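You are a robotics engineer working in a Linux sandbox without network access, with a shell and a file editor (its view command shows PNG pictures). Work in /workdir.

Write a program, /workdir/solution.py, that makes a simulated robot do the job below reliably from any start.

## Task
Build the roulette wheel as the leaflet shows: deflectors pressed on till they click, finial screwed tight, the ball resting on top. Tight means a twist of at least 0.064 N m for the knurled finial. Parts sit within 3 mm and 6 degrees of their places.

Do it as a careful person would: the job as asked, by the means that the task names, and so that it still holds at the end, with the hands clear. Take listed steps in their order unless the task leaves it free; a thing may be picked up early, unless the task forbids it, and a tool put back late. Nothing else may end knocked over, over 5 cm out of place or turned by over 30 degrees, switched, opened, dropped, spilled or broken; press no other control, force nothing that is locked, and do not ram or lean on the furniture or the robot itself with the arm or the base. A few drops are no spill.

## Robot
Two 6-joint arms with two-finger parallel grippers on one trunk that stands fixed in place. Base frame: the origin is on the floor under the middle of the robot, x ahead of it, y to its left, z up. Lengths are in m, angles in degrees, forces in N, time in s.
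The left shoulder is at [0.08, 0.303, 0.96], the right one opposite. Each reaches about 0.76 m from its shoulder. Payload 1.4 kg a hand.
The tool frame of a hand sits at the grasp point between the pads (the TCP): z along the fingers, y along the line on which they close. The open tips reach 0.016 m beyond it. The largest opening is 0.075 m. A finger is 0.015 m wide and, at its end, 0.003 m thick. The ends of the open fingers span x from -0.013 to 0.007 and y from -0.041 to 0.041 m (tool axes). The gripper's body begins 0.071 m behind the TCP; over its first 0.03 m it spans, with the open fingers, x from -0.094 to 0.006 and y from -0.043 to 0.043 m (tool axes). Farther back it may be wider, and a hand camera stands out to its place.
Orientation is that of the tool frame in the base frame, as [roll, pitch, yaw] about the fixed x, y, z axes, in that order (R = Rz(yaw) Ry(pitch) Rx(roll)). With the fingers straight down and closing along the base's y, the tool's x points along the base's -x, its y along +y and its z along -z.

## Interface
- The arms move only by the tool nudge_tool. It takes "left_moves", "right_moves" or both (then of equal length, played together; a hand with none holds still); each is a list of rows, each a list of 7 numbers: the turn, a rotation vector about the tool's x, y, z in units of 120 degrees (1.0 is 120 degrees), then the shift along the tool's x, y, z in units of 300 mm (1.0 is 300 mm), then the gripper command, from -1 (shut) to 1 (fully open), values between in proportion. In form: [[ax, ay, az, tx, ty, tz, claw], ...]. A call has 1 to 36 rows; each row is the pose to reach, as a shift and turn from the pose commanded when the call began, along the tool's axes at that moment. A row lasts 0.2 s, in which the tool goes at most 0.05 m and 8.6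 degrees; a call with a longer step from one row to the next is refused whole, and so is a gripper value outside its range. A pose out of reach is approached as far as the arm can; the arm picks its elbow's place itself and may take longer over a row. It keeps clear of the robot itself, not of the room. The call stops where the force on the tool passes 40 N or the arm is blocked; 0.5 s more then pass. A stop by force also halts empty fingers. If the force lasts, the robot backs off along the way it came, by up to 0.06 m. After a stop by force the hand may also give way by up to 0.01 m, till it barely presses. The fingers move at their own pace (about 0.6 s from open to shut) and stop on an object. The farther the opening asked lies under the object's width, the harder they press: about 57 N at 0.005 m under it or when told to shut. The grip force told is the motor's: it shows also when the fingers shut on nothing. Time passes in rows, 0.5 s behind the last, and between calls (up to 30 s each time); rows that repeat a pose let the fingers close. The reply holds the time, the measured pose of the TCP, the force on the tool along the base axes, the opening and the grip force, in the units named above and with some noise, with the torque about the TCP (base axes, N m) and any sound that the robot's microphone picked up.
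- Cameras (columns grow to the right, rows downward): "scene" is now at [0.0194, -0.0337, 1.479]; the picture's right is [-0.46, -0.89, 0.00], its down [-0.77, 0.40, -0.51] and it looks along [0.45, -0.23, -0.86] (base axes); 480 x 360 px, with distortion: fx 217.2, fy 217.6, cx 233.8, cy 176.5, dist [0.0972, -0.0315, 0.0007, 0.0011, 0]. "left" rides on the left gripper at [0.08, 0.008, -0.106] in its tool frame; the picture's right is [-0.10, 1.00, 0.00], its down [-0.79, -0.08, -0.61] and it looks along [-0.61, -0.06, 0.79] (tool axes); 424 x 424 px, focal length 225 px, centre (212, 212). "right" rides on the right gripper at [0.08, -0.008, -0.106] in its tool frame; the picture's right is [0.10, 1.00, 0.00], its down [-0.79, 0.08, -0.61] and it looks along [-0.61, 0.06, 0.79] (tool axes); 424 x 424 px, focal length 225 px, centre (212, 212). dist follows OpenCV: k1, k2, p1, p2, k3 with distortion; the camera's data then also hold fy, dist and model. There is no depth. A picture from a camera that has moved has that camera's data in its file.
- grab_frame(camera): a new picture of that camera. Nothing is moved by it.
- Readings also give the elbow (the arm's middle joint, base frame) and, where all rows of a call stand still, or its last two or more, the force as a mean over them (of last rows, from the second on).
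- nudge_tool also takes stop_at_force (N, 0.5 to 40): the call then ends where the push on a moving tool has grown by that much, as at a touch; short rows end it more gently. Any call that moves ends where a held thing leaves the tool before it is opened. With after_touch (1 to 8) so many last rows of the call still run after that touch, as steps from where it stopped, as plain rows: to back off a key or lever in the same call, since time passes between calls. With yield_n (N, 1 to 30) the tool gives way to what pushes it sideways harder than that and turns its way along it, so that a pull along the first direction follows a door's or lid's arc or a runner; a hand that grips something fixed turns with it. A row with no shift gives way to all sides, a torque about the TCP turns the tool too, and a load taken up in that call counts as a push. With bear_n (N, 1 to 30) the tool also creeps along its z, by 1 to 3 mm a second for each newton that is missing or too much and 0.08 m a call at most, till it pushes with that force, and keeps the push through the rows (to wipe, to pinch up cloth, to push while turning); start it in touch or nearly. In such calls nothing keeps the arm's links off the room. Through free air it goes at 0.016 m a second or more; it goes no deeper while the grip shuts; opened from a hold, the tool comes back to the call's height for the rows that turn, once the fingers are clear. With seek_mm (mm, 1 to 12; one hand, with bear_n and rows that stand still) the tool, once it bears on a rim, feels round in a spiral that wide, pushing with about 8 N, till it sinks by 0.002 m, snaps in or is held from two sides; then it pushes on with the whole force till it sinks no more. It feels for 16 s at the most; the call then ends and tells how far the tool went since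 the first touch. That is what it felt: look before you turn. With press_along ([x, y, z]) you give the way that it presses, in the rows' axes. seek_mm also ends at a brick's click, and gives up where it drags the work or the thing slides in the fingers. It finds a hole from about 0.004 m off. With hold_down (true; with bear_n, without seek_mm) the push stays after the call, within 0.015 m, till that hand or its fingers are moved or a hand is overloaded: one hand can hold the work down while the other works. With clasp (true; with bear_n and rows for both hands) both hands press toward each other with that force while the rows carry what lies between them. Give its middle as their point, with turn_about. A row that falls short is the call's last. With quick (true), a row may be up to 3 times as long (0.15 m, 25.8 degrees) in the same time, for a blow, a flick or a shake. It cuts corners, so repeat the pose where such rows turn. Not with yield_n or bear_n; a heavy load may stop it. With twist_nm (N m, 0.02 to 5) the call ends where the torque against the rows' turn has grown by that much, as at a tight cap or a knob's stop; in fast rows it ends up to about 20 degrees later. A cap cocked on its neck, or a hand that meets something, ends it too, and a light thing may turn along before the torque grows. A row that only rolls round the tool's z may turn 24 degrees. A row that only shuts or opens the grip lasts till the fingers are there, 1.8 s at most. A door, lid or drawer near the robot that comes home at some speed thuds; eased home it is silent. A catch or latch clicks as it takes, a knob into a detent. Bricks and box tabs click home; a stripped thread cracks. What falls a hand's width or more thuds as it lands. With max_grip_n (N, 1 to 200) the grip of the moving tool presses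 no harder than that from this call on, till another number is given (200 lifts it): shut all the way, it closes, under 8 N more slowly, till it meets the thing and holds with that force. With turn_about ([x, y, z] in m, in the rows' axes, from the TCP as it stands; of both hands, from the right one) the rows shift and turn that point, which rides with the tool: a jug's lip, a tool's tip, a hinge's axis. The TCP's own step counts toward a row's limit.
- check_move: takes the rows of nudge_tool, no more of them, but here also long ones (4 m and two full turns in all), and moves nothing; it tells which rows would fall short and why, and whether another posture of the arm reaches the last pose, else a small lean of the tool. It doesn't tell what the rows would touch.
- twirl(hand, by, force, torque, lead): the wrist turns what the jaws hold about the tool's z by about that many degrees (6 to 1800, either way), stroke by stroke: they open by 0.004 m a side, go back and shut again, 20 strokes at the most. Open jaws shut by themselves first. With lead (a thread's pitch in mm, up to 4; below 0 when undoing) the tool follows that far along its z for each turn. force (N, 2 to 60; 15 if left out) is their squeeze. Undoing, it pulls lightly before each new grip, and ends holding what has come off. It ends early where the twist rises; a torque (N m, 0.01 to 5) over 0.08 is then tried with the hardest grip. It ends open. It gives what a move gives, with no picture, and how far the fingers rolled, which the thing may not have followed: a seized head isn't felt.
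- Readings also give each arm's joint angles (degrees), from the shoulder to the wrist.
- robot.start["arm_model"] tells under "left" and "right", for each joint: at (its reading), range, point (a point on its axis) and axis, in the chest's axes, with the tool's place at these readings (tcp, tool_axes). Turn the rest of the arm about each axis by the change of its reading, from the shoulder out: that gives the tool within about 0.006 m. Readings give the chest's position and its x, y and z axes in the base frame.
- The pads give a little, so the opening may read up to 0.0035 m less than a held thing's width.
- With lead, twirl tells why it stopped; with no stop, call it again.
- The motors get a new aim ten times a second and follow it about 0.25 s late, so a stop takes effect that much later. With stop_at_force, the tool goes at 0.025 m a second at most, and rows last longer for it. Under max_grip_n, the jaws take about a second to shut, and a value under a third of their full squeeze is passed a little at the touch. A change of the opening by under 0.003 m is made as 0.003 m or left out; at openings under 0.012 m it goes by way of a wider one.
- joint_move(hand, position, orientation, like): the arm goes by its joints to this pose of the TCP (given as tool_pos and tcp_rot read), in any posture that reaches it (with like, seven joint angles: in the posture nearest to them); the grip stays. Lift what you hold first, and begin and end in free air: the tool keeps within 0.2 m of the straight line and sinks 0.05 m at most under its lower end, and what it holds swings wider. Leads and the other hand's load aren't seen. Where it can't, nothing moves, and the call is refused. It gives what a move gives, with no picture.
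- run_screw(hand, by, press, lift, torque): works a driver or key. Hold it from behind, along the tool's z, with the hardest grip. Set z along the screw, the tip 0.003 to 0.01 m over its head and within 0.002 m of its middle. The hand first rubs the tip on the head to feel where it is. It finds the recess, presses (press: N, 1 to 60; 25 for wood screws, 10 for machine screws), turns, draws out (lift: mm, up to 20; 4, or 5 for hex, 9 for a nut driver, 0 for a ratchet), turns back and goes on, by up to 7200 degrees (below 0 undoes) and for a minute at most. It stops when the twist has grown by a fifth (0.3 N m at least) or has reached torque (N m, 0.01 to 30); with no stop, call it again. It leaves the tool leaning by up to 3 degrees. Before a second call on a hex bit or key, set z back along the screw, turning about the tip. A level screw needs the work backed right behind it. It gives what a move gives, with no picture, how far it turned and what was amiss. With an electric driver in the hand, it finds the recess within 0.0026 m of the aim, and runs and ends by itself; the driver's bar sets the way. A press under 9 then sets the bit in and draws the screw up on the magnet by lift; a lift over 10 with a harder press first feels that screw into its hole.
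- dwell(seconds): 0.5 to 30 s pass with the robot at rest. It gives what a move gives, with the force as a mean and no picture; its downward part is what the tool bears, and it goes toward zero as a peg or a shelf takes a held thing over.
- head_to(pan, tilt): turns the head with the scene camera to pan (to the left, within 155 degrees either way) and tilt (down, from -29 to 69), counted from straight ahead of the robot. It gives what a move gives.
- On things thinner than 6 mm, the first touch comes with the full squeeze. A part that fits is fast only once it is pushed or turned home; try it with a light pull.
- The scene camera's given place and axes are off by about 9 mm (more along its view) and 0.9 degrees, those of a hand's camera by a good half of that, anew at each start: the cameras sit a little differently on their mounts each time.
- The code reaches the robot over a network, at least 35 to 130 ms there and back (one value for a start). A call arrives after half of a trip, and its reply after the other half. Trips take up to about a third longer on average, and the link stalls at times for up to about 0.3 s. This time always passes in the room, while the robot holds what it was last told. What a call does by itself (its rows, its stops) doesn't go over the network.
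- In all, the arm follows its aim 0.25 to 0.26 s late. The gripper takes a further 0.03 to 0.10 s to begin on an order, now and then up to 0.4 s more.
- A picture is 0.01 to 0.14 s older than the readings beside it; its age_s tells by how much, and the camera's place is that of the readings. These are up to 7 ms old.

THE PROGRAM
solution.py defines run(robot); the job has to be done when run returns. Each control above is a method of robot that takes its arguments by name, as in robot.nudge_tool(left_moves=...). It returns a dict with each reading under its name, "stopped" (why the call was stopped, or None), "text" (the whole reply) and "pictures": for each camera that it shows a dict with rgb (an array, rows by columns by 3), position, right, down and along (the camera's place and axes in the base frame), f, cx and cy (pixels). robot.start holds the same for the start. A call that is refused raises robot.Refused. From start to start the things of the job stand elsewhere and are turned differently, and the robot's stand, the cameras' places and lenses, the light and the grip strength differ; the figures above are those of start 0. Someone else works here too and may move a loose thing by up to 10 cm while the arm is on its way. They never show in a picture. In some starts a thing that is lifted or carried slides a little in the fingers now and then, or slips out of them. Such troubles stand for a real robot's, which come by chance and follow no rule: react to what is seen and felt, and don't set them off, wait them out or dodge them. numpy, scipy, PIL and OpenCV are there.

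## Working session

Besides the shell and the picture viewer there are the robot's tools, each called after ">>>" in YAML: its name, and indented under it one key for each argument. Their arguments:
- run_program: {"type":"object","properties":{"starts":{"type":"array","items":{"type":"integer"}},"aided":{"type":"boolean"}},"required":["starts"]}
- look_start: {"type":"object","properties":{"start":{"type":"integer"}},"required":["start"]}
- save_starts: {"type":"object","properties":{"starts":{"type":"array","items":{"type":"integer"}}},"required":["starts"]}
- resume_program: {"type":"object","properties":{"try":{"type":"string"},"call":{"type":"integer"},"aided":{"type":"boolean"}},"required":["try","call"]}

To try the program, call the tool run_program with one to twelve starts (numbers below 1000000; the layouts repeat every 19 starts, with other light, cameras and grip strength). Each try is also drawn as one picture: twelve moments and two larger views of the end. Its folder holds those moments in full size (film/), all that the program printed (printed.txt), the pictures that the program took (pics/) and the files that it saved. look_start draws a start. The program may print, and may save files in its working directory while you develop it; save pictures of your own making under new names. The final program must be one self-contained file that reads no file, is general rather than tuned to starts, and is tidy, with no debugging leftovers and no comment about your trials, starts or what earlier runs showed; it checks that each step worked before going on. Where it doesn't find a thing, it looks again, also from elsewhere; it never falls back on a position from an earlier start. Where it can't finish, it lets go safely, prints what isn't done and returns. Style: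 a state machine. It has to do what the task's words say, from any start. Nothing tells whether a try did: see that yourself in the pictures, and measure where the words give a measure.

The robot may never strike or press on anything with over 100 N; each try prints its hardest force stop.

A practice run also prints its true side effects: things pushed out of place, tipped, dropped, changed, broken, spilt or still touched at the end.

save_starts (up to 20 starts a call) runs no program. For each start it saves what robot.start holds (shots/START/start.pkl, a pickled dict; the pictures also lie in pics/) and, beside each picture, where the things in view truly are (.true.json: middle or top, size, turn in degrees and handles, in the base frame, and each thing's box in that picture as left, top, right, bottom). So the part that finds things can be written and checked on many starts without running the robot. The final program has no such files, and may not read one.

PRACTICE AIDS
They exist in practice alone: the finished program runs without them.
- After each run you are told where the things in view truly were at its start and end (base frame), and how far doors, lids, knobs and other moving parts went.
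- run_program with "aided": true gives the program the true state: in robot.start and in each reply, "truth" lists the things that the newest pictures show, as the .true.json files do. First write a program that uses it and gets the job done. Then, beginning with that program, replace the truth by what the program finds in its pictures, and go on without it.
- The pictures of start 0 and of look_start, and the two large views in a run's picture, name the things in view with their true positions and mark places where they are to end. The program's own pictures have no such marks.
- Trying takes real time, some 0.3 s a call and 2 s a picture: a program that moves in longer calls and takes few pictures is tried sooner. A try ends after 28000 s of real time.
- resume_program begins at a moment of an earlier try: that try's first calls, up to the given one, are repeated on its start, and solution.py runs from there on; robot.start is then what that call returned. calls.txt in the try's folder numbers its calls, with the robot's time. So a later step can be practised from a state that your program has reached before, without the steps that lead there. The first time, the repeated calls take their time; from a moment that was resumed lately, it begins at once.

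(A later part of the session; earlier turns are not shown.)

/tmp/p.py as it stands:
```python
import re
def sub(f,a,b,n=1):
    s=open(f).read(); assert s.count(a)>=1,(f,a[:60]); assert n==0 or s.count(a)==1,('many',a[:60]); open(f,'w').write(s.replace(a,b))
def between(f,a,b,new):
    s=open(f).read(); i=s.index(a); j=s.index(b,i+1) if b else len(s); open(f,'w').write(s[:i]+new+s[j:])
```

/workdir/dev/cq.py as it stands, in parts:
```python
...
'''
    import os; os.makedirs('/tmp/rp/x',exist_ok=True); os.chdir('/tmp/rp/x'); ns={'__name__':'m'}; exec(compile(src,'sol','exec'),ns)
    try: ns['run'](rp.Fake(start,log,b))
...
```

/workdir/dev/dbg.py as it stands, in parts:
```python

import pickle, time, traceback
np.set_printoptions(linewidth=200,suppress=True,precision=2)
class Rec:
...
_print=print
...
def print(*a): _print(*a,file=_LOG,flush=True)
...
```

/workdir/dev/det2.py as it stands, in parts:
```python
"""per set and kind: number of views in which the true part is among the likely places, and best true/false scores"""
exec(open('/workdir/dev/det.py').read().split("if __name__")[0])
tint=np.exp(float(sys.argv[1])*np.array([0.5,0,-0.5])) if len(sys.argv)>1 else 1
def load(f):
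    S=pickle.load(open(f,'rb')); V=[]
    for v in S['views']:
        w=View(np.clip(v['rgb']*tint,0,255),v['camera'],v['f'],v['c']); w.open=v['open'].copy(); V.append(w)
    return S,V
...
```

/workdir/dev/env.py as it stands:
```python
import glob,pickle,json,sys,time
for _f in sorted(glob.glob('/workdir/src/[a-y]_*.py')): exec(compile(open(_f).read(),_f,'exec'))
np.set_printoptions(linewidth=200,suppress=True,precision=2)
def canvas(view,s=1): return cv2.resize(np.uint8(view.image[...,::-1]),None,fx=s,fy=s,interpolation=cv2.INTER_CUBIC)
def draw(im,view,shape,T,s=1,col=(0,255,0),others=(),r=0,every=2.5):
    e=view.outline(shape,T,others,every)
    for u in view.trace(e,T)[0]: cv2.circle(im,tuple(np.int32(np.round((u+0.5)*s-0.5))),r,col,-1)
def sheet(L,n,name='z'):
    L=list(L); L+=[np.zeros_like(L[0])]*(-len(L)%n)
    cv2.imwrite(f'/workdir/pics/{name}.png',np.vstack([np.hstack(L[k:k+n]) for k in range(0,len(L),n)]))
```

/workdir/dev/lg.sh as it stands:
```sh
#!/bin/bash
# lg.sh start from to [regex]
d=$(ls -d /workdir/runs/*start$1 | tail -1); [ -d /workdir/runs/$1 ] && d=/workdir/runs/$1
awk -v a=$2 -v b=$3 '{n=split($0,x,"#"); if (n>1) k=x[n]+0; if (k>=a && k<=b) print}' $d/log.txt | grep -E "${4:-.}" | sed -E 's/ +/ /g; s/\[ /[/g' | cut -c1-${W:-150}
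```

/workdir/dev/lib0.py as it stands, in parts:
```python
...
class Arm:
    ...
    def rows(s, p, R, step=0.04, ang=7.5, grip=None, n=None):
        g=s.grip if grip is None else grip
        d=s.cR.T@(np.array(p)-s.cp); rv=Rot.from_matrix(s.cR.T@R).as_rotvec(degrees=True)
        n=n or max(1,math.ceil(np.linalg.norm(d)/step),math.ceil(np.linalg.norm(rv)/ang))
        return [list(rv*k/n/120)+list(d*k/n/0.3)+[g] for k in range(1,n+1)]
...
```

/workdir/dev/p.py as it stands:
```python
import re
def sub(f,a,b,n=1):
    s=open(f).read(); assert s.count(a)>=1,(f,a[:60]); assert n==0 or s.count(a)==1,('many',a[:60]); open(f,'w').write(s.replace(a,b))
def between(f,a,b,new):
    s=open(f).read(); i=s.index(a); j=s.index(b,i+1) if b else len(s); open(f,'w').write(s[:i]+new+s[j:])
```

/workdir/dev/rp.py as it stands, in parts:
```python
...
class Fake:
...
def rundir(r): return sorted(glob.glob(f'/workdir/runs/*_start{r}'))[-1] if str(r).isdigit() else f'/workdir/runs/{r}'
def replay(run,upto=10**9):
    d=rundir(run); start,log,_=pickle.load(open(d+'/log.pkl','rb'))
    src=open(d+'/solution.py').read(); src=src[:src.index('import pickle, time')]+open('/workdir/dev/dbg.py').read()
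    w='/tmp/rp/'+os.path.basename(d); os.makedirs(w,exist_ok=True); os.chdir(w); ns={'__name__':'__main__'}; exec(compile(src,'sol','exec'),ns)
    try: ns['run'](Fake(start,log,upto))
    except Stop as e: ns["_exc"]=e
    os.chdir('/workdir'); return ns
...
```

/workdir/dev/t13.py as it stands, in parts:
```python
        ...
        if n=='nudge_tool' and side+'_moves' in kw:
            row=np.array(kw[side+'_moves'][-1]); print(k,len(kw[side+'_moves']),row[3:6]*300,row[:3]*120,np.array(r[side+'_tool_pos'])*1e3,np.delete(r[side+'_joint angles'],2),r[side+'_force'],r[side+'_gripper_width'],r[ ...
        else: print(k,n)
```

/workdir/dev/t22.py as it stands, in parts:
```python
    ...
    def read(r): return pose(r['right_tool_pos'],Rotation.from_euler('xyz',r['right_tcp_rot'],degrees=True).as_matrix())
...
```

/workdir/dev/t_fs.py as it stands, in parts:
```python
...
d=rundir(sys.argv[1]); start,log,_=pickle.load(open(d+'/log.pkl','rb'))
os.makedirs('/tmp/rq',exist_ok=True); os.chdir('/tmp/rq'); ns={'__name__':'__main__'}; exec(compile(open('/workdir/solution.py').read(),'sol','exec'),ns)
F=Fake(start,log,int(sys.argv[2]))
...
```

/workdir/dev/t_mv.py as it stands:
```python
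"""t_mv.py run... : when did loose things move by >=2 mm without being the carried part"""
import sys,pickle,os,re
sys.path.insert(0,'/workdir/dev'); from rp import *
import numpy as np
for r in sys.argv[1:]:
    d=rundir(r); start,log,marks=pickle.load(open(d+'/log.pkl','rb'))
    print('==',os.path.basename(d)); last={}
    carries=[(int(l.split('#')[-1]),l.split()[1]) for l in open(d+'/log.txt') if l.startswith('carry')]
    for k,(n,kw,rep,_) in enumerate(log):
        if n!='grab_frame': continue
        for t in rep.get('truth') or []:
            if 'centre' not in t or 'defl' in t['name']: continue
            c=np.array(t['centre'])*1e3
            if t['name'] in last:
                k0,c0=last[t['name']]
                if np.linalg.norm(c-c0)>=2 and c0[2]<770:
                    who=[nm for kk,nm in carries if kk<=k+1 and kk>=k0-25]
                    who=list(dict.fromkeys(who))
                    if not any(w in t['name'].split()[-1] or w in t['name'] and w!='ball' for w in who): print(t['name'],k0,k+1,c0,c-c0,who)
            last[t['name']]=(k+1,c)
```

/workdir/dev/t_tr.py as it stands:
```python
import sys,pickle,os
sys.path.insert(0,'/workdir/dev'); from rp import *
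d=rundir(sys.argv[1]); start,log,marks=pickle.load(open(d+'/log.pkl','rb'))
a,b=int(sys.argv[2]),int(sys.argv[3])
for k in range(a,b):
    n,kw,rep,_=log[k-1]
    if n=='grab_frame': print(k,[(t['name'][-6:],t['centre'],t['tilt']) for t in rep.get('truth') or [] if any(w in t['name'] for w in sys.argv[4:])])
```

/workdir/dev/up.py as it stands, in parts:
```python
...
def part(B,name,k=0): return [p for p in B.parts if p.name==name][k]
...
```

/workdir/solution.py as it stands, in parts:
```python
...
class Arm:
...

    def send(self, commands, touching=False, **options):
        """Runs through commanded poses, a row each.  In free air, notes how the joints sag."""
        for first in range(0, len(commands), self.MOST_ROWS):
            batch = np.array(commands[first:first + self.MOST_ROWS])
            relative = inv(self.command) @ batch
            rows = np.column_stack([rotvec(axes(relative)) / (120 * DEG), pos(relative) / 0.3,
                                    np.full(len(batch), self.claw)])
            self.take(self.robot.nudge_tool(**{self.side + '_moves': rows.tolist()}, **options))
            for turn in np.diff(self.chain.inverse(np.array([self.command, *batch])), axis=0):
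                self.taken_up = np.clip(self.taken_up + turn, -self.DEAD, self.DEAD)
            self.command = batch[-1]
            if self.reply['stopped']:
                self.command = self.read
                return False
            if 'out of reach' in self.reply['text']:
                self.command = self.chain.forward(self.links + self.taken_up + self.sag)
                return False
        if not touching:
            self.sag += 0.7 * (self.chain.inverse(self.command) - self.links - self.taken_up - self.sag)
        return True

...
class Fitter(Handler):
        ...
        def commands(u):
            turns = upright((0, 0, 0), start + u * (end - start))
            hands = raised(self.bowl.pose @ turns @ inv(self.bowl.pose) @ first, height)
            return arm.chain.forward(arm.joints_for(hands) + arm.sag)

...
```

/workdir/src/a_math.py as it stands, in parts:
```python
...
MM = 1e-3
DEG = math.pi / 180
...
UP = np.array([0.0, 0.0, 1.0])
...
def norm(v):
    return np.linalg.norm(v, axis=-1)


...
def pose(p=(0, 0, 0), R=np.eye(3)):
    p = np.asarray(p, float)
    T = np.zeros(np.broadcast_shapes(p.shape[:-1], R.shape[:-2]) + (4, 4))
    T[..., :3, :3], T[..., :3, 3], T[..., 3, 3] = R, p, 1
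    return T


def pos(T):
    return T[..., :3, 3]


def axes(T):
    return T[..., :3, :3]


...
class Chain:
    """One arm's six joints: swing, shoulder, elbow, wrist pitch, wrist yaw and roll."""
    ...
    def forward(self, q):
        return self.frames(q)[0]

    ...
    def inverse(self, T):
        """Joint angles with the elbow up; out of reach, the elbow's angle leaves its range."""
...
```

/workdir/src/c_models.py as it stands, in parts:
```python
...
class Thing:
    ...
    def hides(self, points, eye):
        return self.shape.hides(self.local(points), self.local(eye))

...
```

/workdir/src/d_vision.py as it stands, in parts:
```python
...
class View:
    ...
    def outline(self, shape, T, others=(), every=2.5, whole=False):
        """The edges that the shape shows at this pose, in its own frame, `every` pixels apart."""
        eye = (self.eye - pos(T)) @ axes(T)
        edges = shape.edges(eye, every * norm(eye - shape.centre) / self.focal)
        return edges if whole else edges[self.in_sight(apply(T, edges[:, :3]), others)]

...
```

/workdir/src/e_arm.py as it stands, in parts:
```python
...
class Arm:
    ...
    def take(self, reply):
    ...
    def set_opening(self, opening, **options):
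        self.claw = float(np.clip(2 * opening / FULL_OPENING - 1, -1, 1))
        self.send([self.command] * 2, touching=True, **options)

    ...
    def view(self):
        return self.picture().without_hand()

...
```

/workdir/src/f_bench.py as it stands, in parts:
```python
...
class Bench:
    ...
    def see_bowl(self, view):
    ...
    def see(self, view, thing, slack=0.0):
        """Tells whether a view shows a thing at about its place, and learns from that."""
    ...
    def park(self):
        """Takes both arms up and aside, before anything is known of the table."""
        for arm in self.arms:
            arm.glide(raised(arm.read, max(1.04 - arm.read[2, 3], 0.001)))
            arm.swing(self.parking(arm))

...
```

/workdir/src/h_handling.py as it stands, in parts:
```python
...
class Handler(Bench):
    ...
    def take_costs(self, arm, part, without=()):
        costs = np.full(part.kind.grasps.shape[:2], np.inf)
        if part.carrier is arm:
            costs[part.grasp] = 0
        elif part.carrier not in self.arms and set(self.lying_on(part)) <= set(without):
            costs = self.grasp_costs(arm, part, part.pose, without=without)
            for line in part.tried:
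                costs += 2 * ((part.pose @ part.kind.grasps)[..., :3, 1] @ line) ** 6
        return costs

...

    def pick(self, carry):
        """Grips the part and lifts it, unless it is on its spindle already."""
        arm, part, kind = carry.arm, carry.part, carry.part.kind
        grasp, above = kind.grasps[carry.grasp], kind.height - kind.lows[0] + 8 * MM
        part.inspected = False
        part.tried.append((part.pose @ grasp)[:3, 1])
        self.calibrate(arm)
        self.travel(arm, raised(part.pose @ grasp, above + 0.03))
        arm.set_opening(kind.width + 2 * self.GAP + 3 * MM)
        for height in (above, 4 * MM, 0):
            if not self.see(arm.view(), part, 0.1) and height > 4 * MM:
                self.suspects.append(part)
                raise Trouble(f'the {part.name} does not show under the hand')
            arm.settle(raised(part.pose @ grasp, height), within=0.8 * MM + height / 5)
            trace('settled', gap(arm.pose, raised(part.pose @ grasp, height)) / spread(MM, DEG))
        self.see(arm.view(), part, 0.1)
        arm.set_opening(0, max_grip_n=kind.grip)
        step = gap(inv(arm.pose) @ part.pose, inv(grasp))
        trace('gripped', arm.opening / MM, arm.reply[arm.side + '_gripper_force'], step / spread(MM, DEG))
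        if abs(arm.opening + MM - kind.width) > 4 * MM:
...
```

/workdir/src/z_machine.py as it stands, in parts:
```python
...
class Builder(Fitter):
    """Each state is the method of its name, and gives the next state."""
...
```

View /workdir/pics/z.png

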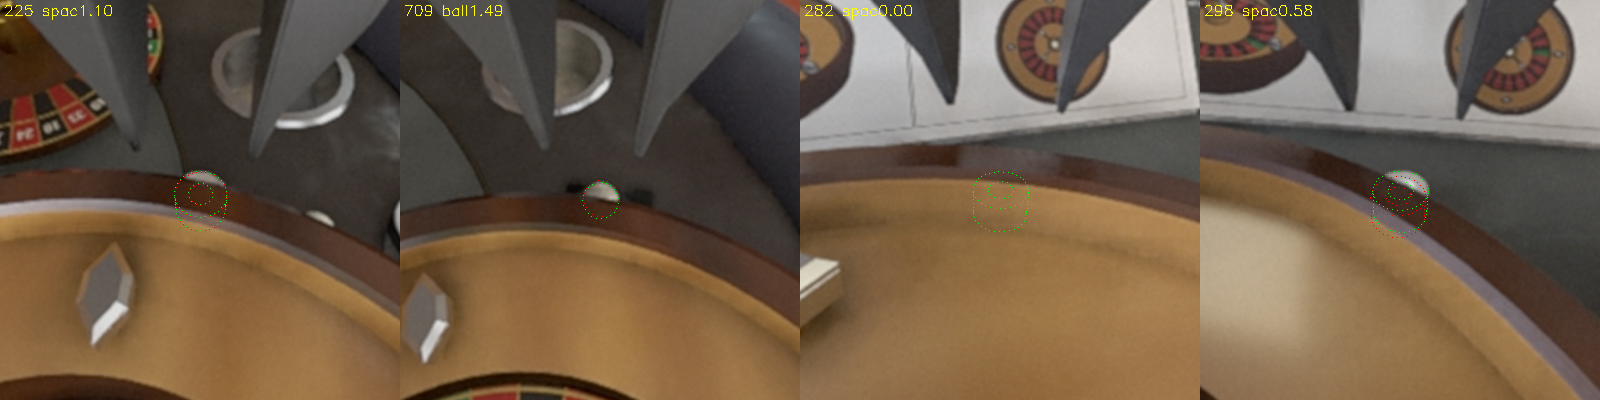

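```bash
cd /workdir && python3 - <<'EOF'
exec(open('dev/p.py').read())
H='src/h_handling.py'
sub(H,"""            for line in part.tried:
                costs += 2 * ((part.pose @ part.kind.grasps)[..., :3, 1] @ line) ** 6
""","""            hands = part.pose @ part.kind.grasps
            for line in part.tried:
                costs += 2 * (hands[..., :3, 1] @ line) ** 6
            if not part.carrier:
                usable = np.isfinite(costs)
                costs[usable] += self.bowl.hides(pos(hands[usable] @ arm.mount), part.centre - 3 * MM * UP)
""")
sub(H,'''    def pick(self, carry):''','''    def steer(self, view, part):
        """Learns where a part is from the hand: from the part, or from the bowl if that hides it."""
        edges = [len(view.outline(part.shape, part.pose, screens)) for screens in ([self.bowl], [])]
        return self.see(view, part, 0.1) or edges[0] < 0.8 * edges[1] and self.see_bowl(view)

    def pick(self, carry):''')
sub(H,"if not self.see(arm.view(), part, 0.1) and height > 4 * MM:","if not self.steer(arm.view(), part) and height > 4 * MM:")
sub(H,"        self.see(arm.view(), part, 0.1)\n        arm.set_opening(0","        self.steer(arm.view(), part)\n        arm.set_opening(0")
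EOF
python3 dev/t_mv.py 55 54 56 63 64 66 67 50 | cut -c1-130;  W=130 dev/lg.sh 56 255 350 'carry|STATE FIT|defl|dab|gripped|lower|held|HEARD' | grep -v "^try\|^see defl" | head -60
```

```text
== 047_start55
numbered wheel 57 61 [ 588. -670.  752.] [-31.   2.   0.] []
numbered wheel 61 64 [ 557. -668.  752.] [-21.   1.   0.] []
== 047_start54
== 047_start56
wooden cone 120 123 [449. -15. 749.] [-53.  -7.   0.] ['deflector']
wooden cone 265 277 [396. -22. 749.] [2. 1. 0.] ['deflector']
== 047_start63
ball stand 426 434 [ 607. -141.  741.] [-1.  2.  0.] ['wheel']
roulette ball 348 466 [ 607. -141.  753.] [-1.  2.  0.] ['bearing', 'wheel']
roulette ball 566 656 [ 606. -139.  753.] [-1.  2.  0.] ['wheel']
== 047_start64
== 047_start66
== 047_start67
numbered wheel 56 58 [ 567. -615.  752.] [ -7. -55.   0.] []
== 047_start50
gripped 11.60 54.70 [-2.4 0.42 -0.5 0.13 -0.46 0.28] #263
held 0.59 40 [-0.03 0.12 -0.03 0.11 0.11 0.48] #265
carry deflector 1.87 right 1.00 seat [-0. -0.1 0.05] #274
carry cone inf None None table None #279
carry deflector 3.53 right 21.00 seat [-0. -0.1 0.05] #293
nudged deflector #298
gripped 11.40 54.90 [-0.68 0.3 -0.78 0.21 -0.75 -0.18] #304
STATE FIT 10 485.00 cpu 89 #305
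held 0.57 42 [-0.04 0.19 -0.06 -0.02 -0.52 -0.47] #308
held 0.64 42 [-0.26 0.23 -0.15 0.02 -0.4 -0.37] #311
held 0.51 42 [-0.31 0.15 -0.15 -0.03 -0.48 -0.49] #315
dab 0 [-0.29 -0.65 1.24] [0. 0. -0.] [0.3 1.1 4.4] #315
lower 0.00 [-0.31 -0.95 0.5 ] [1.5 0.1 8. ] None #316
lower 0.00 [0.04 -0.79 0.73] [-1.7 0.5 1.4] None #317
lower 0.00 [-1.09 -0.19 0.11] [1.6 -0.8 14.3] None #318
lower 0.00 [0.26 -0.32 0.7 ] [-0.8 0.1 2.4] None #319
lower 0.00 [-3. -0.06 -1.69] [-0.8 -1.8 21.3] None #320
lower 0.00 [0.36 -1.01 0.79] [-0.4 1.8 1.3] None #321
lower 11.00 [-0.24 -1.05 10.7 ] [1.5 0.5 -0.8] None #322
held 0.60 42 [-0.28 0.17 -0.13 -0.01 -0.42 -0.49] #325
dab 1 [-0.2 -0.42 1.17] [0. 0. 0.] [-0.4 1.3 4.5] #325
lower 0.00 [-0.11 -0.52 0.63] [1.2 -0.7 8.5] None #326
lower 0.00 [0.22 -0.54 0.81] [-2.2 -0.4 3.9] None #327
lower 0.00 [-1.05 0.03 -0.14] [-0.6 -0.3 12.7] None #328
lower 0.00 [-0.09 -0.06 0.76] [-1. -0.2 2.3] None #329
lower 0.00 [-2.59 -0.34 -1.02] [1. 0.3 21.5] None #330
lower 0.00 [0.13 -0.37 0.63] [0. -1.7 2.1] None #331
lower 11.00 [-0.46 0.27 10.73] [0. -1.4 -1.2] None #332
held 0.50 42 [-0.39 0.2 -0.18 0.02 -0.45 -0.8 ] #338
dab 2 [-0.89 0.54 3.97] [0. 0. 0.] [-2.6 -0.6 9. ] #338
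lower 0.00 [-0.46 -0.14 -0.11] [0. -0.1 12.3] None #339
lower 0.00 [0.09 -0.08 0.57] [-0.8 -1.1 1.1] None #340
lower 0.00 [-1.35 0.06 -0.18] [1.1 0.1 13.5] None #341
lower 0.00 [0.4 -0.11 0.85] [0.4 0.1 2.2] None #342
lower 0.00 [-2.28 0.11 -0.63] [1.1 -0.8 18. ] None #343
lower 0.00 [0.34 -1.08 1.31] [0.8 0.2 1. ] None #344
lower 11.00 [1.5 -1.04 10.08] [-0.1 0.5 -1. ] None #345
```

```bash
cd /workdir && python3 dev/ov.py 56 45 303:defl 308:defl 315:defl 325:defl; python3 dev/t_tr.py 56 300 340 defl bowl | cut -c1-220 | sed 's/lector//g' | tail -8
```

```text
300 [('e bowl', [0.375, -0.33, 0.797], 0), ('', [0.479, -0.33, 0.79], 0), ('', [0.375, -0.226, 0.79], 0), ('', [0.362, -0.058, 0.743], 14), ('', [0.375, -0.434, 0.79], 0)]
303 [('e bowl', [0.375, -0.33, 0.797], 0), ('', [0.479, -0.33, 0.79], 0), ('', [0.375, -0.226, 0.79], 0), ('', [0.362, -0.058, 0.743], 14), ('', [0.375, -0.434, 0.79], 0)]
308 [('e bowl', [0.375, -0.33, 0.797], 0), ('', [0.479, -0.33, 0.79], 0), ('', [0.375, -0.226, 0.79], 0), ('', [0.274, -0.327, 0.89], 10), ('', [0.375, -0.434, 0.79], 0)]
311 [('e bowl', [0.375, -0.33, 0.797], 0), ('', [0.479, -0.33, 0.79], 0), ('', [0.375, -0.226, 0.79], 0), ('', [0.271, -0.329, 0.809], 10), ('', [0.375, -0.434, 0.79], 0)]
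315 [('e bowl', [0.375, -0.33, 0.797], 0), ('', [0.479, -0.33, 0.79], 0), ('', [0.375, -0.226, 0.79], 0), ('', [0.271, -0.329, 0.792], 10), ('', [0.375, -0.434, 0.79], 0)]
325 [('e bowl', [0.375, -0.33, 0.797], 0), ('', [0.479, -0.33, 0.79], 0), ('', [0.375, -0.226, 0.79], 0), ('', [0.271, -0.33, 0.792], 10), ('', [0.375, -0.434, 0.79], 0)]
338 [('e bowl', [0.375, -0.33, 0.797], 0), ('', [0.479, -0.33, 0.79], 0), ('', [0.375, -0.226, 0.79], 0), ('', [0.27, -0.328, 0.795], 9), ('', [0.375, -0.434, 0.79], 0)]
```

View /workdir/pics/z.png

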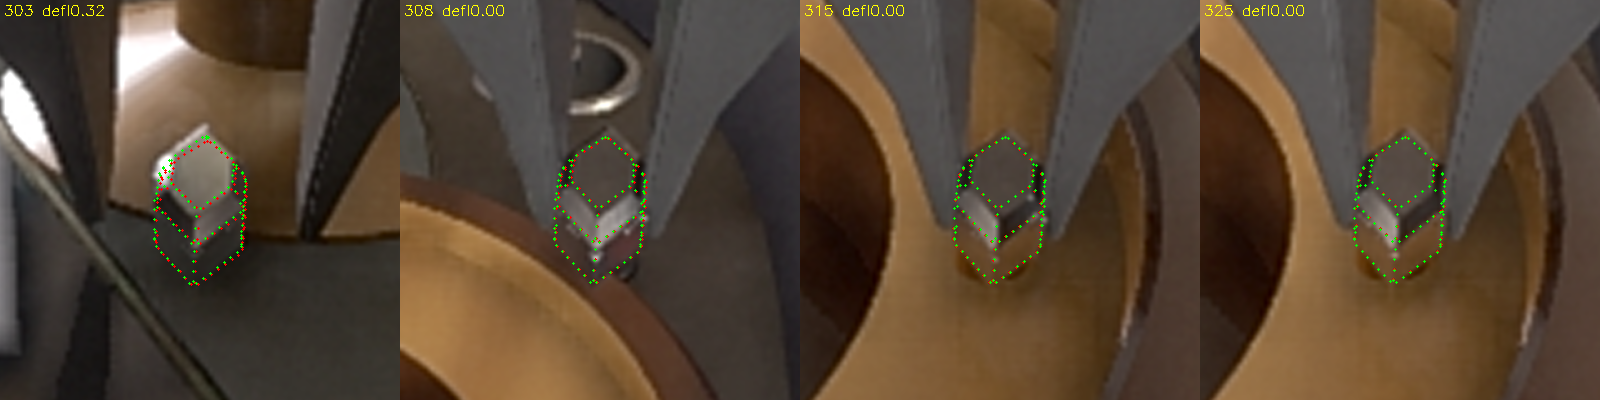

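```bash
cd /workdir && W=170 dev/lg.sh 63 375 450 'carry|STATE PICK|wheel|settled|gripped|STOP|block|:' | head -60; awk '/^--- 13 /,/^--- 14 /' layouts.txt | grep -E "wheel|bowl"
```

```text
see wheel 0.65 289 0.88 [0.03 -1.22 0.08 -0.18 -0.04 -0.07] #377
carry wheel 6.43 right 53.00 seat [0. 0. 0.03] #377
STATE PICK 7 627.10 cpu 88 #377
see wheel 0.73 253 9.77 [2.75 1.01 0.35 0. -0.11 -0.01] #380
settled [1.03 1.31 4.89 0.19 -0.18 -0.15] #381
nudged wheel #382
see wheel 0.67 272 0.95 [1.94 2.35 -0.69 -0.05 -0.01 0. ] #382
settled [0.77 -0.76 0.98 -0.01 0.15 -0.1 ] #385
nudged wheel #386
see wheel 0.62 323 6.29 [2.91 -0.24 3.08 -0.26 0.06 -0.03] #386
settled [-0.23 -0.22 1.19 -0.18 0.17 0.1 ] #389
see wheel 0.37 323 39.50 [3.75 -0.47 4.14 0.58 -0.81 0.43] #390
gripped 0.00 41.30 [-12.32 0.51 0.99 -0.1 -2.08 0.22] #391
PICK: the fingers did not close on the wheel
carry wheel inf None None table None #393
see wheel 0.28 295 12.03 [-2.8 -3.27 -2.69 0.34 0.02 -0.59] #395
nudged wheel #397
see wheel 0.66 289 4.04 [7.88 1.53 -0.41 0.4 -0.15 -0.02] #397
carry wheel 10.15 right 57.00 seat [0. 0. 0.03] #397
STATE PICK 7 652.80 cpu 92 #397
nudged wheel #400
see wheel 0.71 256 2.41 [5.88 1.79 -0.69 0.04 -0.11 -0. ] #400
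 STOPPED stopped in row 5 (right hand): the force on the tool passed its limit at 40 N (t call 402
 STOPPED stopped in row 8 (right hand): the force on the tool passed its limit at 40 N (t call 406
settled [-18.37 -4.58 -40.44 -1.43 4.69 0.1 ] #407
nudged wheel #408
see wheel 0.69 238 2.45 [5.89 0.72 1.52 -0.21 0.01 -0.03] #408
blocked 21.32 [-36. -9.7 1.1] #414
PICK: something is in the way of the right hand
 STOPPED stopped in row 1 (right hand): the arm was blocked; the commanded pose is now th call 415
carry wheel 30.95 right 61.00 table [0.71 -0.11 0.73] #415
nudged wheel #418
see wheel 0.68 294 6.21 [-10.48 -2.01 -0.8 0.05 -0.07 0.02] #418
carry wheel 12.37 right 57.00 seat [0. 0. 0.03] #418
STATE PICK 7 687.40 cpu 96 #418
nudged wheel #421
see wheel 0.76 226 1.59 [5.12 0.44 -0.02 0.25 0.02 0.02] #421
settled [-2.02 -1.7 -0.75 0.03 -0.18 -0.07] #425
see wheel 0.37 303 8.02 [2.28 -0.36 0.97 0.18 -0.24 0.28] #426
 STOPPED stopped in row 1 (right hand): the force on the tool passed its limit at 40 N (t call 431
settled [-11.45 -3.24 -19.68 -0.5 2.28 0.01] #433
nudged wheel #434
see wheel 0.73 263 4.70 [7.47 4.45 1.16 0.07 -0.26 0.01] #434
blocked 19.27 [-2.7 -0.3 -1.9] #438
PICK: something is in the way of the right hand
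carry wheel 32.08 right 61.00 table [0.71 -0.11 0.73] #439
see wheel 0.04 295 7.26 [-1.28 -3.65 -4.03 -0.48 0.58 0.2 ] #441
nudged wheel #443
see wheel 0.67 295 13.49 [-14.67 -5.72 -1.09 -0.26 0.41 0.04] #443
carry wheel 14.35 right 57.00 seat [0. 0. 0.03] #443
STATE PICK 7 723.40 cpu 100 #443
nudged wheel #446
see wheel 0.66 271 2.36 [6.07 2.32 0.23 -0.08 0.03 -0.01] #446
 STOPPED stopped in row 5 (right hand): the force on the tool passed its limit at 74 N (t call 447
 STOPPED stopped in row 7 (right hand): the force on the tool passed its limit at 40 N (t call 448
 STOPPED stopped in row 8 (right hand): the force on the tool passed its limit at 40 N (t call 449
blocked 28.45 [4.1 1.7 -1.5] #449
PICK: something is in the way of the right hand
carry wheel inf None None table None #450
The wheel is not where it seemed to be.
  roulette bowl        [0.554, -0.002, 0.797] [0.278, 0.278, 0.124] yaw -45.0 tilt 0 
  numbered wheel       [0.772, -0.138, 0.752] [0.17, 0.17, 0.034] yaw -45.0 tilt 0 
```

```bash
cd /workdir && cat > dev/t_calls.py <<'EOF'
exec(open('/workdir/dev/env.py').read())
d=sorted(glob.glob(f'/workdir/runs/*_start{sys.argv[1]}'))[-1] if sys.argv[1].isdigit() else '/workdir/runs/'+sys.argv[1]
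start,log,marks=pickle.load(open(d+'/log.pkl','rb')); side=sys.argv[4] if len(sys.argv)>4 else 'right'
ch=Chain(np.add(start['chest position'],[0.06,-0.3 if side=='right' else 0.3,0])); np.set_printoptions(precision=1)
for k in range(int(sys.argv[2]),int(sys.argv[3])+1):
    n,kw,rep,_=log[k-1]
    if n!='nudge_tool' or 'refused' in rep: continue
    T=pose(rep[side+'_tool_pos'],Rotation.from_euler('xyz',rep[side+'_tcp_rot'],degrees=True).as_matrix()); rows=np.array(kw.get(side+'_moves',[[0]*7]))
    print(k,len(rows),'cmd',axes(T)@rows[-1,3:6]*300,'r %.0f z %.0f'%(norm((pos(T)-ch.base)[:2])*1e3,T[2,3]*1e3),'q',ch.inverse(T)[1:4]/DEG,'F',np.array(rep[side+'_force']),'w %.0f'%(rep[side+'_gripper_width']*1e3),(rep['stopped'] or '')[30:75],'REACH' if 'out of reach' in rep['text'] else '')
EOF
python3 dev/t_calls.py 63 378 416 | sed -E 's/ +/ /g'
```

```text
378 6 cmd [87.3 12.9 -1.2] r 701 z 844 q [73.3 35.9 13.9] F [-6.5 -2.2 0. ] w 35 
379 2 cmd [0. 0. 0.] r 701 z 842 q [73.7 35.4 14.3] F [2. 0.3 0.4] w 40 
381 6 cmd [ 4.1 -0.5 -27.4] r 706 z 823 q [77.1 33.2 12.4] F [ 2.7 0.2 -1.4] w 40 
383 6 cmd [ 0.7 3.7 -26.2] r 709 z 798 q [80.7 31.9 9.8] F [-3. -2. -0.1] w 40 
384 1 cmd [-3. 3.3 -2.4] r 706 z 792 q [81.2 31.4 11. ] F [-3. -0.8 0.9] w 40 
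385 1 cmd [2.1 1.2 7.9] r 708 z 796 q [81.5 30.1 11.5] F [ 7.2 1.7 -1.3] w 40 
387 1 cmd [ 1.2 0.1 -7.5] r 713 z 801 q [82. 29.2 10.6] F [-0.1 0.2 -0.5] w 40 
388 1 cmd [-2. -0.2 -4.5] r 708 z 787 q [83.3 28.1 12.3] F [-4. -1.2 -1.2] w 40 
389 1 cmd [ 2. -0.6 4.9] r 710 z 795 q [83.8 25.5 14.1] F [ 2.3 0.6 -0.7] w 40 
391 2 cmd [0. 0. 0.] r 704 z 785 q [83.6 27. 14.7] F [-11.2 -3.4 1. ] w 0 
392 2 cmd [0. 0. 0.] r 701 z 775 q [85.3 25.1 15.9] F [-3. -0.6 0.9] w 36 
393 17 cmd [-28.4 -10.7 161.9] r 672 z 950 q [63.3 29.4 33.4] F [-2. 0.2 -0.6] w 36 
394 6 cmd [-50.7 -5.9 -73.9] r 636 z 878 q [56.9 53.5 22.9] F [ 5. 1.7 -0.1] w 36 
396 6 cmd [ 16.7 -31.3 -6.9] r 628 z 867 q [59.2 50.5 27.7] F [4.7 0.8 1.1] w 36 
398 6 cmd [83.8 34.4 2.7] r 707 z 828 q [78.2 30.7 13.6] F [ 5. 1.1 -1.1] w 36 
399 2 cmd [0. 0. 0.] r 712 z 844 q [77.4 30. 13.1] F [-0.4 -0.8 -0.1] w 39 
401 5 cmd [ 8.1 5.4 -17.3] r 710 z 797 q [83.8 26.1 12.8] F [-14.7 -3.9 2.4] w 39 
402 5 cmd [ 6.2 2.6 14.6] r 700 z 774 q [83.8 29.5 12.1] F [ 7. 3.1 -2.8] w 39 the force on the tool passed its limit at 40 
403 10 cmd [27.4 9.1 69.9] r 701 z 775 q [86.6 23.1 16.3] F [-11.9 -3.1 -1.1] w 39 
404 7 cmd [11.4 -1. 41.3] r 729 z 847 q [86.5 13.7 16.2] F [-0.2 0.1 -0.1] w 39 
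405 5 cmd [ -2.7 -6. -20.1] r 738 z 886 q [82.1 17.7 11.8] F [-3.7 -0.6 1.1] w 39 
406 8 cmd [-25.7 -0.9 -48.9] r 703 z 774 q [84.4 28.8 11.5] F [ 5.4 1.5 -0.4] w 39 the force on the tool passed its limit at 40 
407 7 cmd [15.7 9.5 41.3] r 703 z 777 q [84.1 28.6 12. ] F [-16.7 -5.1 0.4] w 39 
409 6 cmd [ 7.1 -6.8 23. ] r 728 z 848 q [81.4 24.8 9.4] F [-4.6 -0.9 0.6] w 39 
410 6 cmd [-12.3 -3.5 -28.2] r 700 z 768 q [85.3 27.7 12.7] F [-7.5 -1.6 -0.5] w 39 
411 6 cmd [ 7.2 2.5 31.3] r 722 z 831 q [82. 25.5 10.7] F [-4.2 -1. -0.8] w 39 
412 5 cmd [ -5. 0. -17.8] r 712 z 796 q [84.3 26.2 11.2] F [-5.8 -0.9 -0.6] w 39 
413 1 cmd [ 1.9 3.1 10.1] r 712 z 798 q [84. 26.3 11.4] F [-5.2 -1.6 -1.3] w 39 
414 1 cmd [1.5 2.3 4.8] r 706 z 794 q [82.7 28.8 11.9] F [-36. -9.7 1.1] w 39 
415 15 cmd [-10.6 -4.2 143.1] r 696 z 766 q [84.7 28.7 13.2] F [ 6. 1.3 -1.3] w 39 the arm was blocked; the commanded pose is n 
416 6 cmd [-19.6 -8.5 96.1] r 687 z 882 q [63.9 47.8 9.7] F [5.1 0.5 0.6] w 39 
```

```bash
cd /workdir && cat > dev/t_cmd.py <<'EOF'
import sys,pickle,os
sys.path.insert(0,'/workdir/dev'); from rp import *
import numpy as np
r,a,b=sys.argv[1],int(sys.argv[2]),int(sys.argv[3])
d=rundir(r); f=f'/tmp/cmd_{os.path.basename(d)}.pkl'
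if not os.path.exists(f):
    start,log,_=pickle.load(open(d+'/log.pkl','rb'))
    src=open(d+'/solution.py').read(); src=src[:src.index('import pickle, time')]+open('/workdir/dev/dbg.py').read()
    os.makedirs('/tmp/rp/x',exist_ok=True); os.chdir('/tmp/rp/x'); ns={'__name__':'__main__'}; exec(compile(src,'sol','exec'),ns)
    R=[]; send=ns['Arm'].send
    def s(self,commands,*aa,**k):
        sag=self.sag.copy(); out=send(self,commands,*aa,**k); R.append((len(ns['ROBOT'].log),self.side,np.array(commands[-1]),self.read,sag,self.reply[self.side+'_joint angles'],self.force,bool(self.reply['stopped']),k.get('touching',False),self.held and self.held.name)); return out
    ns['Arm'].send=s
    try: ns['run'](Fake(start,log,int(sys.argv[4]) if len(sys.argv)>4 else 10**9))
    except Stop: pass
    pickle.dump(R,open(f,'wb'))
R=pickle.load(open(f,'rb')); exec(open('/workdir/dev/env.py').read()); np.set_printoptions(precision=1)
for n,side,C,T,sag,J,F,stop,touch,held in R:
    if a<=n<=b:
        ch=Chain([0.06,-0.3 if side=='right' else 0.3,0.96])
        def rzp(T): return np.array([norm((pos(T)-ch.base)[:2])*1e3,T[2,3]*1e3,np.arccos(-T[2,2])/DEG])
        print(n,'cmd',rzp(C),'q',ch.inverse(C)[1:4]/DEG,'read-cmd',rzp(T)-rzp(C),'J',np.array(J)[[1,3,4]],'sag',sag[1:4]/DEG,'S' if stop else '')
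EOF
OMP_NUM_THREADS=1 python3 dev/t_cmd.py 63 376 414 700 | sed -E 's/ +/ /g; s/\[ /[/g'
```

```text
376 cmd [617.2 864.2 45.2] q [53.2 62.8 18.9] read-cmd [0.6 5.7 0.4] J [52.8 62.4 19.3] sag [-0.2 0.8 -0.1] 
378 cmd [702.4 845.3 56.7] q [74.2 33.6 15.5] read-cmd [-1.3 -1.5 0.2] J [73.4 35.7 14.1] sag [0.1 0.3 -0.2] 
379 cmd [702.4 845.3 56.7] q [74.2 33.6 15.5] read-cmd [-1.3 -2.9 -0. ] J [73.6 35.5 14.2] sag [0.5 -1.5 1.2] 
381 cmd [705.9 817.9 56.9] q [77.8 32.7 12.6] read-cmd [0.4 5.1 0.4] J [77.2 33.1 12.5] sag [0.5 -1.5 1.2] 
383 cmd [707.4 791.7 56.7] q [81.7 30.7 10.9] read-cmd [1.5 5.9 0.8] J [80.9 31.5 10.1] sag [0.4 -0.7 0.6] 
384 cmd [705.6 789.3 56.1] q [81.8 30.5 11.6] read-cmd [0.5 3.1 0.4] J [81.3 31. 11.2] sag [0.6 -1. 1. ] 
385 cmd [708.1 797.2 57. ] q [81. 31. 11.] read-cmd [0.1 -0.9 -0.2] J [81.5 30. 11.5] sag [0.4 -0.8 0.7] 
387 cmd [709.1 789.7 56.4] q [83.9 26.4 13.3] read-cmd [3.6 11.1 1.8] J [82.3 28.4 11.1] sag [0. 0.2 -0.1] 
388 cmd [707.2 785.2 55.5] q [85.1 24.4 15.1] read-cmd [0.4 2. 0.8] J [83.4 27.9 12.5] sag [1.2 -1.9 1.8] 
389 cmd [709. 790.1 55.9] q [85.3 23.1 15.7] read-cmd [1.1 5.1 0.7] J [84. 25.1 14.3] sag [1.5 -3.2 2.4] 
391 cmd [709. 790.1 55.9] q [85.3 23.1 15.7] read-cmd [-5.4 -5.2 -1.2] J [83.9 26.4 15. ] sag [1.3 -2.6 1.8] 
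392 cmd [709. 790.1 55.9] q [85.3 23.1 15.7] read-cmd [-7.6 -15.5 -2.2] J [85.2 25.4 15.6] sag [1.3 -2.6 1.8] 
393 cmd [673.1 950.8 53.6] q [66. 23.6 36.9] read-cmd [-1.4 -0.4 0.4] J [63.4 29. 33.6] sag [1.3 -2.6 1.8] 
394 cmd [632.7 871.3 45.6] q [57.1 54. 23.3] read-cmd [3.5 6.6 1.1] J [56.9 53.6 22.8] sag [2.1 -4.8 2.9] 
396 cmd [626.7 863.4 45.4] q [59.8 50. 28.4] read-cmd [1.3 3.9 0.6] J [59.3 50.4 27.8] sag [1. -1.2 1.2] 
398 cmd [713. 845.7 60.6] q [78. 28.4 14.1] read-cmd [-6.3 -18.2 -1.9] J [78.2 30.8 13.6] sag [0.5 -0.6 0.7] 
399 cmd [713. 845.7 60.6] q [78. 28.4 14.1] read-cmd [-0.9 -1.2 0. ] J [77.7 29.3 13.5] sag [-0.2 -1.7 0.7] 
401 cmd [723. 828.7 62.1] q [85.8 17.6 15.4] read-cmd [-12.9 -31.5 -3.7] J [83.9 25.9 12.8] sag [-0.2 -1.7 0.7] 
402 cmd [728. 844. 64.1] q [85.7 15.8 15.2] read-cmd [-28.1 -70.2 -8.3] J [83.8 29.5 12.1] sag [1.2 -6.6 2.1] S
403 cmd [728. 844. 64.1] q [85.7 15.8 15.2] read-cmd [-26.7 -69.1 -8.9] J [86.7 22.9 16.4] sag [1.2 -6.6 2.1] 
404 cmd [738.7 885.3 69.2] q [82.9 16.4 12.2] read-cmd [-10. -38.4 -4.8] J [85.7 15.5 15.2] sag [-0.2 -7.4 0. ] 
405 cmd [734.4 865.1 67. ] q [82.9 19. 11.7] read-cmd [3.8 21.4 2.1] J [81.8 18.3 11.5] sag [-2.5 -0.5 -2.8] 
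406 cmd [719.5 812.3 60.9] q [85.9 20.1 14. ] read-cmd [-17. -38.4 -4.5] J [84.5 28.5 11.7] sag [-0.1 0.5 -0.8] S
407 cmd [720.4 815.2 61.3] q [85.9 19.7 14. ] read-cmd [-17.9 -38.1 -4.8] J [84.2 28.4 12.1] sag [-0.1 0.5 -0.8] 
409 cmd [726.5 837.6 64.5] q [83. 23.2 10.5] read-cmd [1.6 10.4 0.9] J [81.4 24.7 9.4] sag [1.1 -6.1 1.2] 
410 cmd [718.4 807.7 61.1] q [86.4 20.3 13.5] read-cmd [-18.9 -39.6 -5.3] J [85.4 27.6 12.7] sag [1.7 -3.2 1.3] 
411 cmd [727.1 838.7 64.8] q [82.9 23.2 10.2] read-cmd [-5.6 -8.1 -1.8] J [82.1 25.4 10.7] sag [1.1 -6.1 0.9] 
412 cmd [723.9 820.5 63.1] q [85.5 20.8 11.9] read-cmd [-11.6 -24. -3.4] J [84.4 26.1 11.2] sag [1.2 -3.6 0.1] 
413 cmd [726.1 830.7 64. ] q [84.1 22. 11. ] read-cmd [-13.9 -32.5 -4.3] J [84. 26.3 11.3] sag [1.1 -4.9 0.4] 
414 cmd [727.6 835.7 64.6] q [83.9 21.8 10.8] read-cmd [-21.7 -42. -6.6] J [82.7 28.7 12. ] sag [0.7 -4.7 0. ] 
```

```bash
cd /workdir && cat > /tmp/t.py <<'EOF'
import pickle,re,numpy as np
start,log,_=pickle.load(open('/workdir/runs/047_start63/log.pkl','rb'))
for k in (387,391,392,398,399,400,401,402,403,404,405,406,407,408,414,415,447):
    n,kw,rep,_=log[k-1]; t=rep['text']; i=t.find('clock')
    print(k,n,len(kw.get('right_moves',[])),rep['clock'],rep['right_joint angles'],rep['right_ft_torque'],t[:i][:330].replace('\n',' ') if k in(401,402,403,415,447) else '')
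EOF
python3 /tmp/t.py; python3 dev/t_tr.py 63 380 446 wheel | cut -c1-70 | awk 'NR%2==0'
```

```text
387 nudge_tool 1 639.7 [18.3, 82.3, 0.0, 28.4, 11.1, 88.7, 0.9] [0.06, 0.02, -0.01] 
391 nudge_tool 2 643.2 [18.4, 83.9, 0.0, 26.4, 15.0, 89.0, 0.7] [0.01, -0.03, 0.02] 
392 nudge_tool 2 644.5 [18.4, 85.2, 0.0, 25.4, 15.6, 89.0, 0.7] [-0.02, 0.05, -0.01] 
398 nudge_tool 6 656.4 [15.3, 78.2, 0.0, 30.8, 13.6, 75.6, -7.6] [0.0, 0.06, 0.01] 
399 nudge_tool 2 657.4 [15.2, 77.7, 0.0, 29.3, 13.5, 75.6, -7.5] [0.03, 0.0, -0.01] 
382 [(' wheel', [0.738, -0.074, 0.752], 0)]
390 [(' wheel', [0.738, -0.074, 0.752], 0)]
397 [(' wheel', [0.75, -0.07, 0.752], 0)]
408 [(' wheel', [0.75, -0.07, 0.752], 0)]
421 [(' wheel', [0.75, -0.07, 0.752], 0)]
434 [(' wheel', [0.75, -0.07, 0.752], 0)]
443 [(' wheel', [0.75, -0.07, 0.752], 0)]Traceback (most recent call last):
  File "/tmp/t.py", line 5, in <module>
    print(k,n,len(kw.get('right_moves',[])),rep['clock'],rep['right_joint angles'],rep['right_ft_torque'],t[:i][:330].replace('\n',' ') if k in(401,402,403,415,447) else '')
                                            ~~~^^^^^^^^^
KeyError: 'clock'
```

```bash
cd /workdir && cat > /tmp/t.py <<'EOF'
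import pickle,re,numpy as np
start,log,_=pickle.load(open('/workdir/runs/047_start63/log.pkl','rb'))
for k in (401,402,403,404,405,406,407,414,415,447):
    n,kw,rep,_=log[k-1]; t=rep['text']; i=t.find('clock')
    print(k,len(kw.get('right_moves',[])),rep['clock'],rep['right_joint angles'],rep['right_ft_torque'],t[:i][:420].replace('\n',' ') if k in(401,402,403,415,447) else '')
print(log[403][2]['text'])
EOF
python3 /tmp/t.py; python3 dev/ov.py 63 0 390:wheel 400:wheel 408@ 426@
```

```text
401 5 659.7 [15.6, 83.9, 0.0, 25.9, 12.8, 76.2, -7.5] [-0.04, 0.02, 0.04] 
402 5 661.2 [15.6, 83.8, 0.0, 29.5, 12.1, 76.2, -7.3] [0.04, 0.06, 0.04] 
403 10 663.8 [15.7, 86.7, 0.0, 22.9, 16.4, 76.2, -7.0] [-0.03, 0.07, 0.0] 
404 7 665.9 [15.5, 85.7, 0.0, 15.5, 15.2, 75.9, -7.4] [-0.03, 0.1, -0.02] 
405 5 667.5 [15.2, 81.8, 0.0, 18.3, 11.5, 76.1, -7.5] [0.0, -0.01, -0.02] 
406 8 670.2 [15.4, 84.5, 0.0, 28.5, 11.7, 76.3, -7.4] [-0.03, 0.13, 0.0] 
407 7 672.2 [15.7, 84.2, 0.0, 28.4, 12.1, 76.0, -7.5] [-0.06, 0.02, 0.02] 
414 1 681.6 [15.1, 82.7, 0.0, 28.7, 12.0, 74.1, -8.9] [0.01, -0.05, -0.02] 
415 15 682.4 [15.0, 84.8, 0.0, 28.6, 13.2, 74.0, -8.9] [0.0, 0.03, 0.01] 
447 5 731.2 [15.7, 84.8, 0.0, 26.0, 14.3, 76.1, -7.5] [-0.05, 0.09, 0.01] 
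clock: 665.9
left_tool_pos: [0.1776, 0.4655, 1.0683]
left_tcp_rot: [-179.6, 19.9, -124.8]
left_force: [-0.1, 0.6, -0.2]
left_ft_torque: [-0.03, 0.0, -0.01]
left_gripper_width: 0.0258
left_gripper_force: 0.0
left_joint angles: [-55.0, -19.7, 0.0, 99.9, 79.8, 89.7, 0.2]
left_elbow: [0.0211, 0.244, 1.2092]
right_tool_pos: [0.7522, -0.072, 0.8469]
right_tcp_rot: [-179.0, 64.4, -147.7]
right_force: [-0.2, 0.1, -0.1]
right_ft_torque: [-0.03, 0.1, -0.02]
right_gripper_width: 0.0389
right_gripper_force: 0.0
right_joint angles: [15.5, 85.7, 0.0, 15.5, 15.2, 75.9, -7.4]
right_elbow: [0.3331, -0.224, 0.98]
right joints allow a turn about the tool's z of: [0.0, -110.0]
chest position: [0.0, -0.0002, 0.9601]
chest axes: [[1.0, 0.0, 0.0], [0.0, 1.0, 0.0], [0.0, 0.0, 1.0]]
head pan, tilt: [15.5, 50.0]
stops so far: 1, the hardest at 40 N
```

View /workdir/pics/z.png

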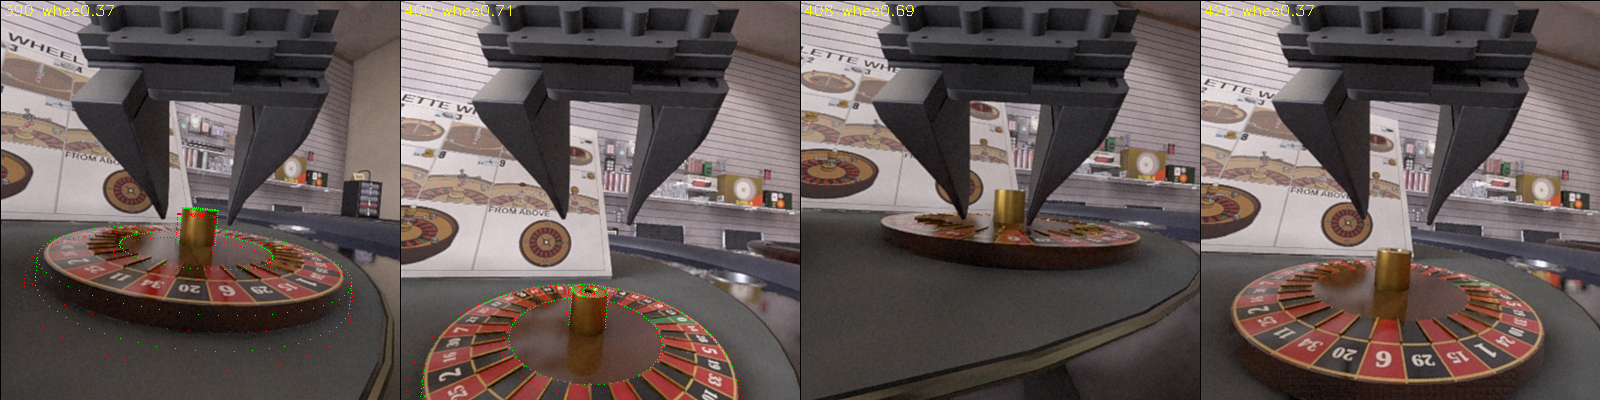

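```bash
cd /workdir && cat mk.sh && cat > dev/only_reach.py <<'EOF'

def run(robot):
    global ROBOT
    ROBOT=Rec(robot); B=Builder(ROBOT); B.park(); arm=B.arms[0]; ch=arm.chain
    np.set_printoptions(precision=1)
    def rzp(T): return np.array([norm((pos(T)-ch.base)[:2])*1e3,T[2,3]*1e3,np.arccos(-T[2,2])/DEG])
    def J(): return np.array(arm.reply['right_joint angles'])[[1,3,4]]
    def go(q,rows):
        q0=ch.inverse(arm.command); u=np.arange(1,rows+1)/rows
        arm.send(ch.forward(q0+np.outer(u,q-q0)),touching=True)
    def tell(tag,q): _print(tag,'J-q',J()-q[1:4]/DEG,'d',rzp(arm.read)-rzp(ch.forward(q)),'F %.0f'%norm(arm.force),'t',arm.reply['clock'],'STOP' if arm.reply['stopped'] else '','REACH' if 'out of reach' in arm.reply['text'] else '')
    def Q(s,e,w): return np.array([-40,s,e,w,0,0])*DEG
    go(Q(40,70,20),20)
    for e in (40,32,28,25,22,19,16):
        q=Q(85-e/2,e,20-e/2+7); go(q,8); tell(f'e{e}',q)
        for k in range(3): arm.send([arm.command],touching=True); tell('   hold',q)
        arm.take(ROBOT.dwell(seconds=3)); tell('   dwell',q)
        q=q+np.array([0,3,0,0,0,0])*DEG; go(q,6); tell('   down',q)
        arm.send([arm.command],touching=True); tell('   hold',q)
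        q=q-np.array([0,3,0,0,0,0])*DEG; go(q,6); tell('   up',q)
    pickle.dump((robot.start,ROBOT.log,ROBOT.marks),open('log.pkl','wb'))
EOF
./mk.sh dbg only_reach
```

```text
#!/bin/bash
# usage: mk.sh [dev files...]   builds solution.py
cd /workdir
cat src/[a-z]_*.py > solution.py
for f in "$@"; do cat dev/$f.py >> solution.py; done
python3 -m py_compile solution.py && wc -l solution.py
2354 solution.py
```

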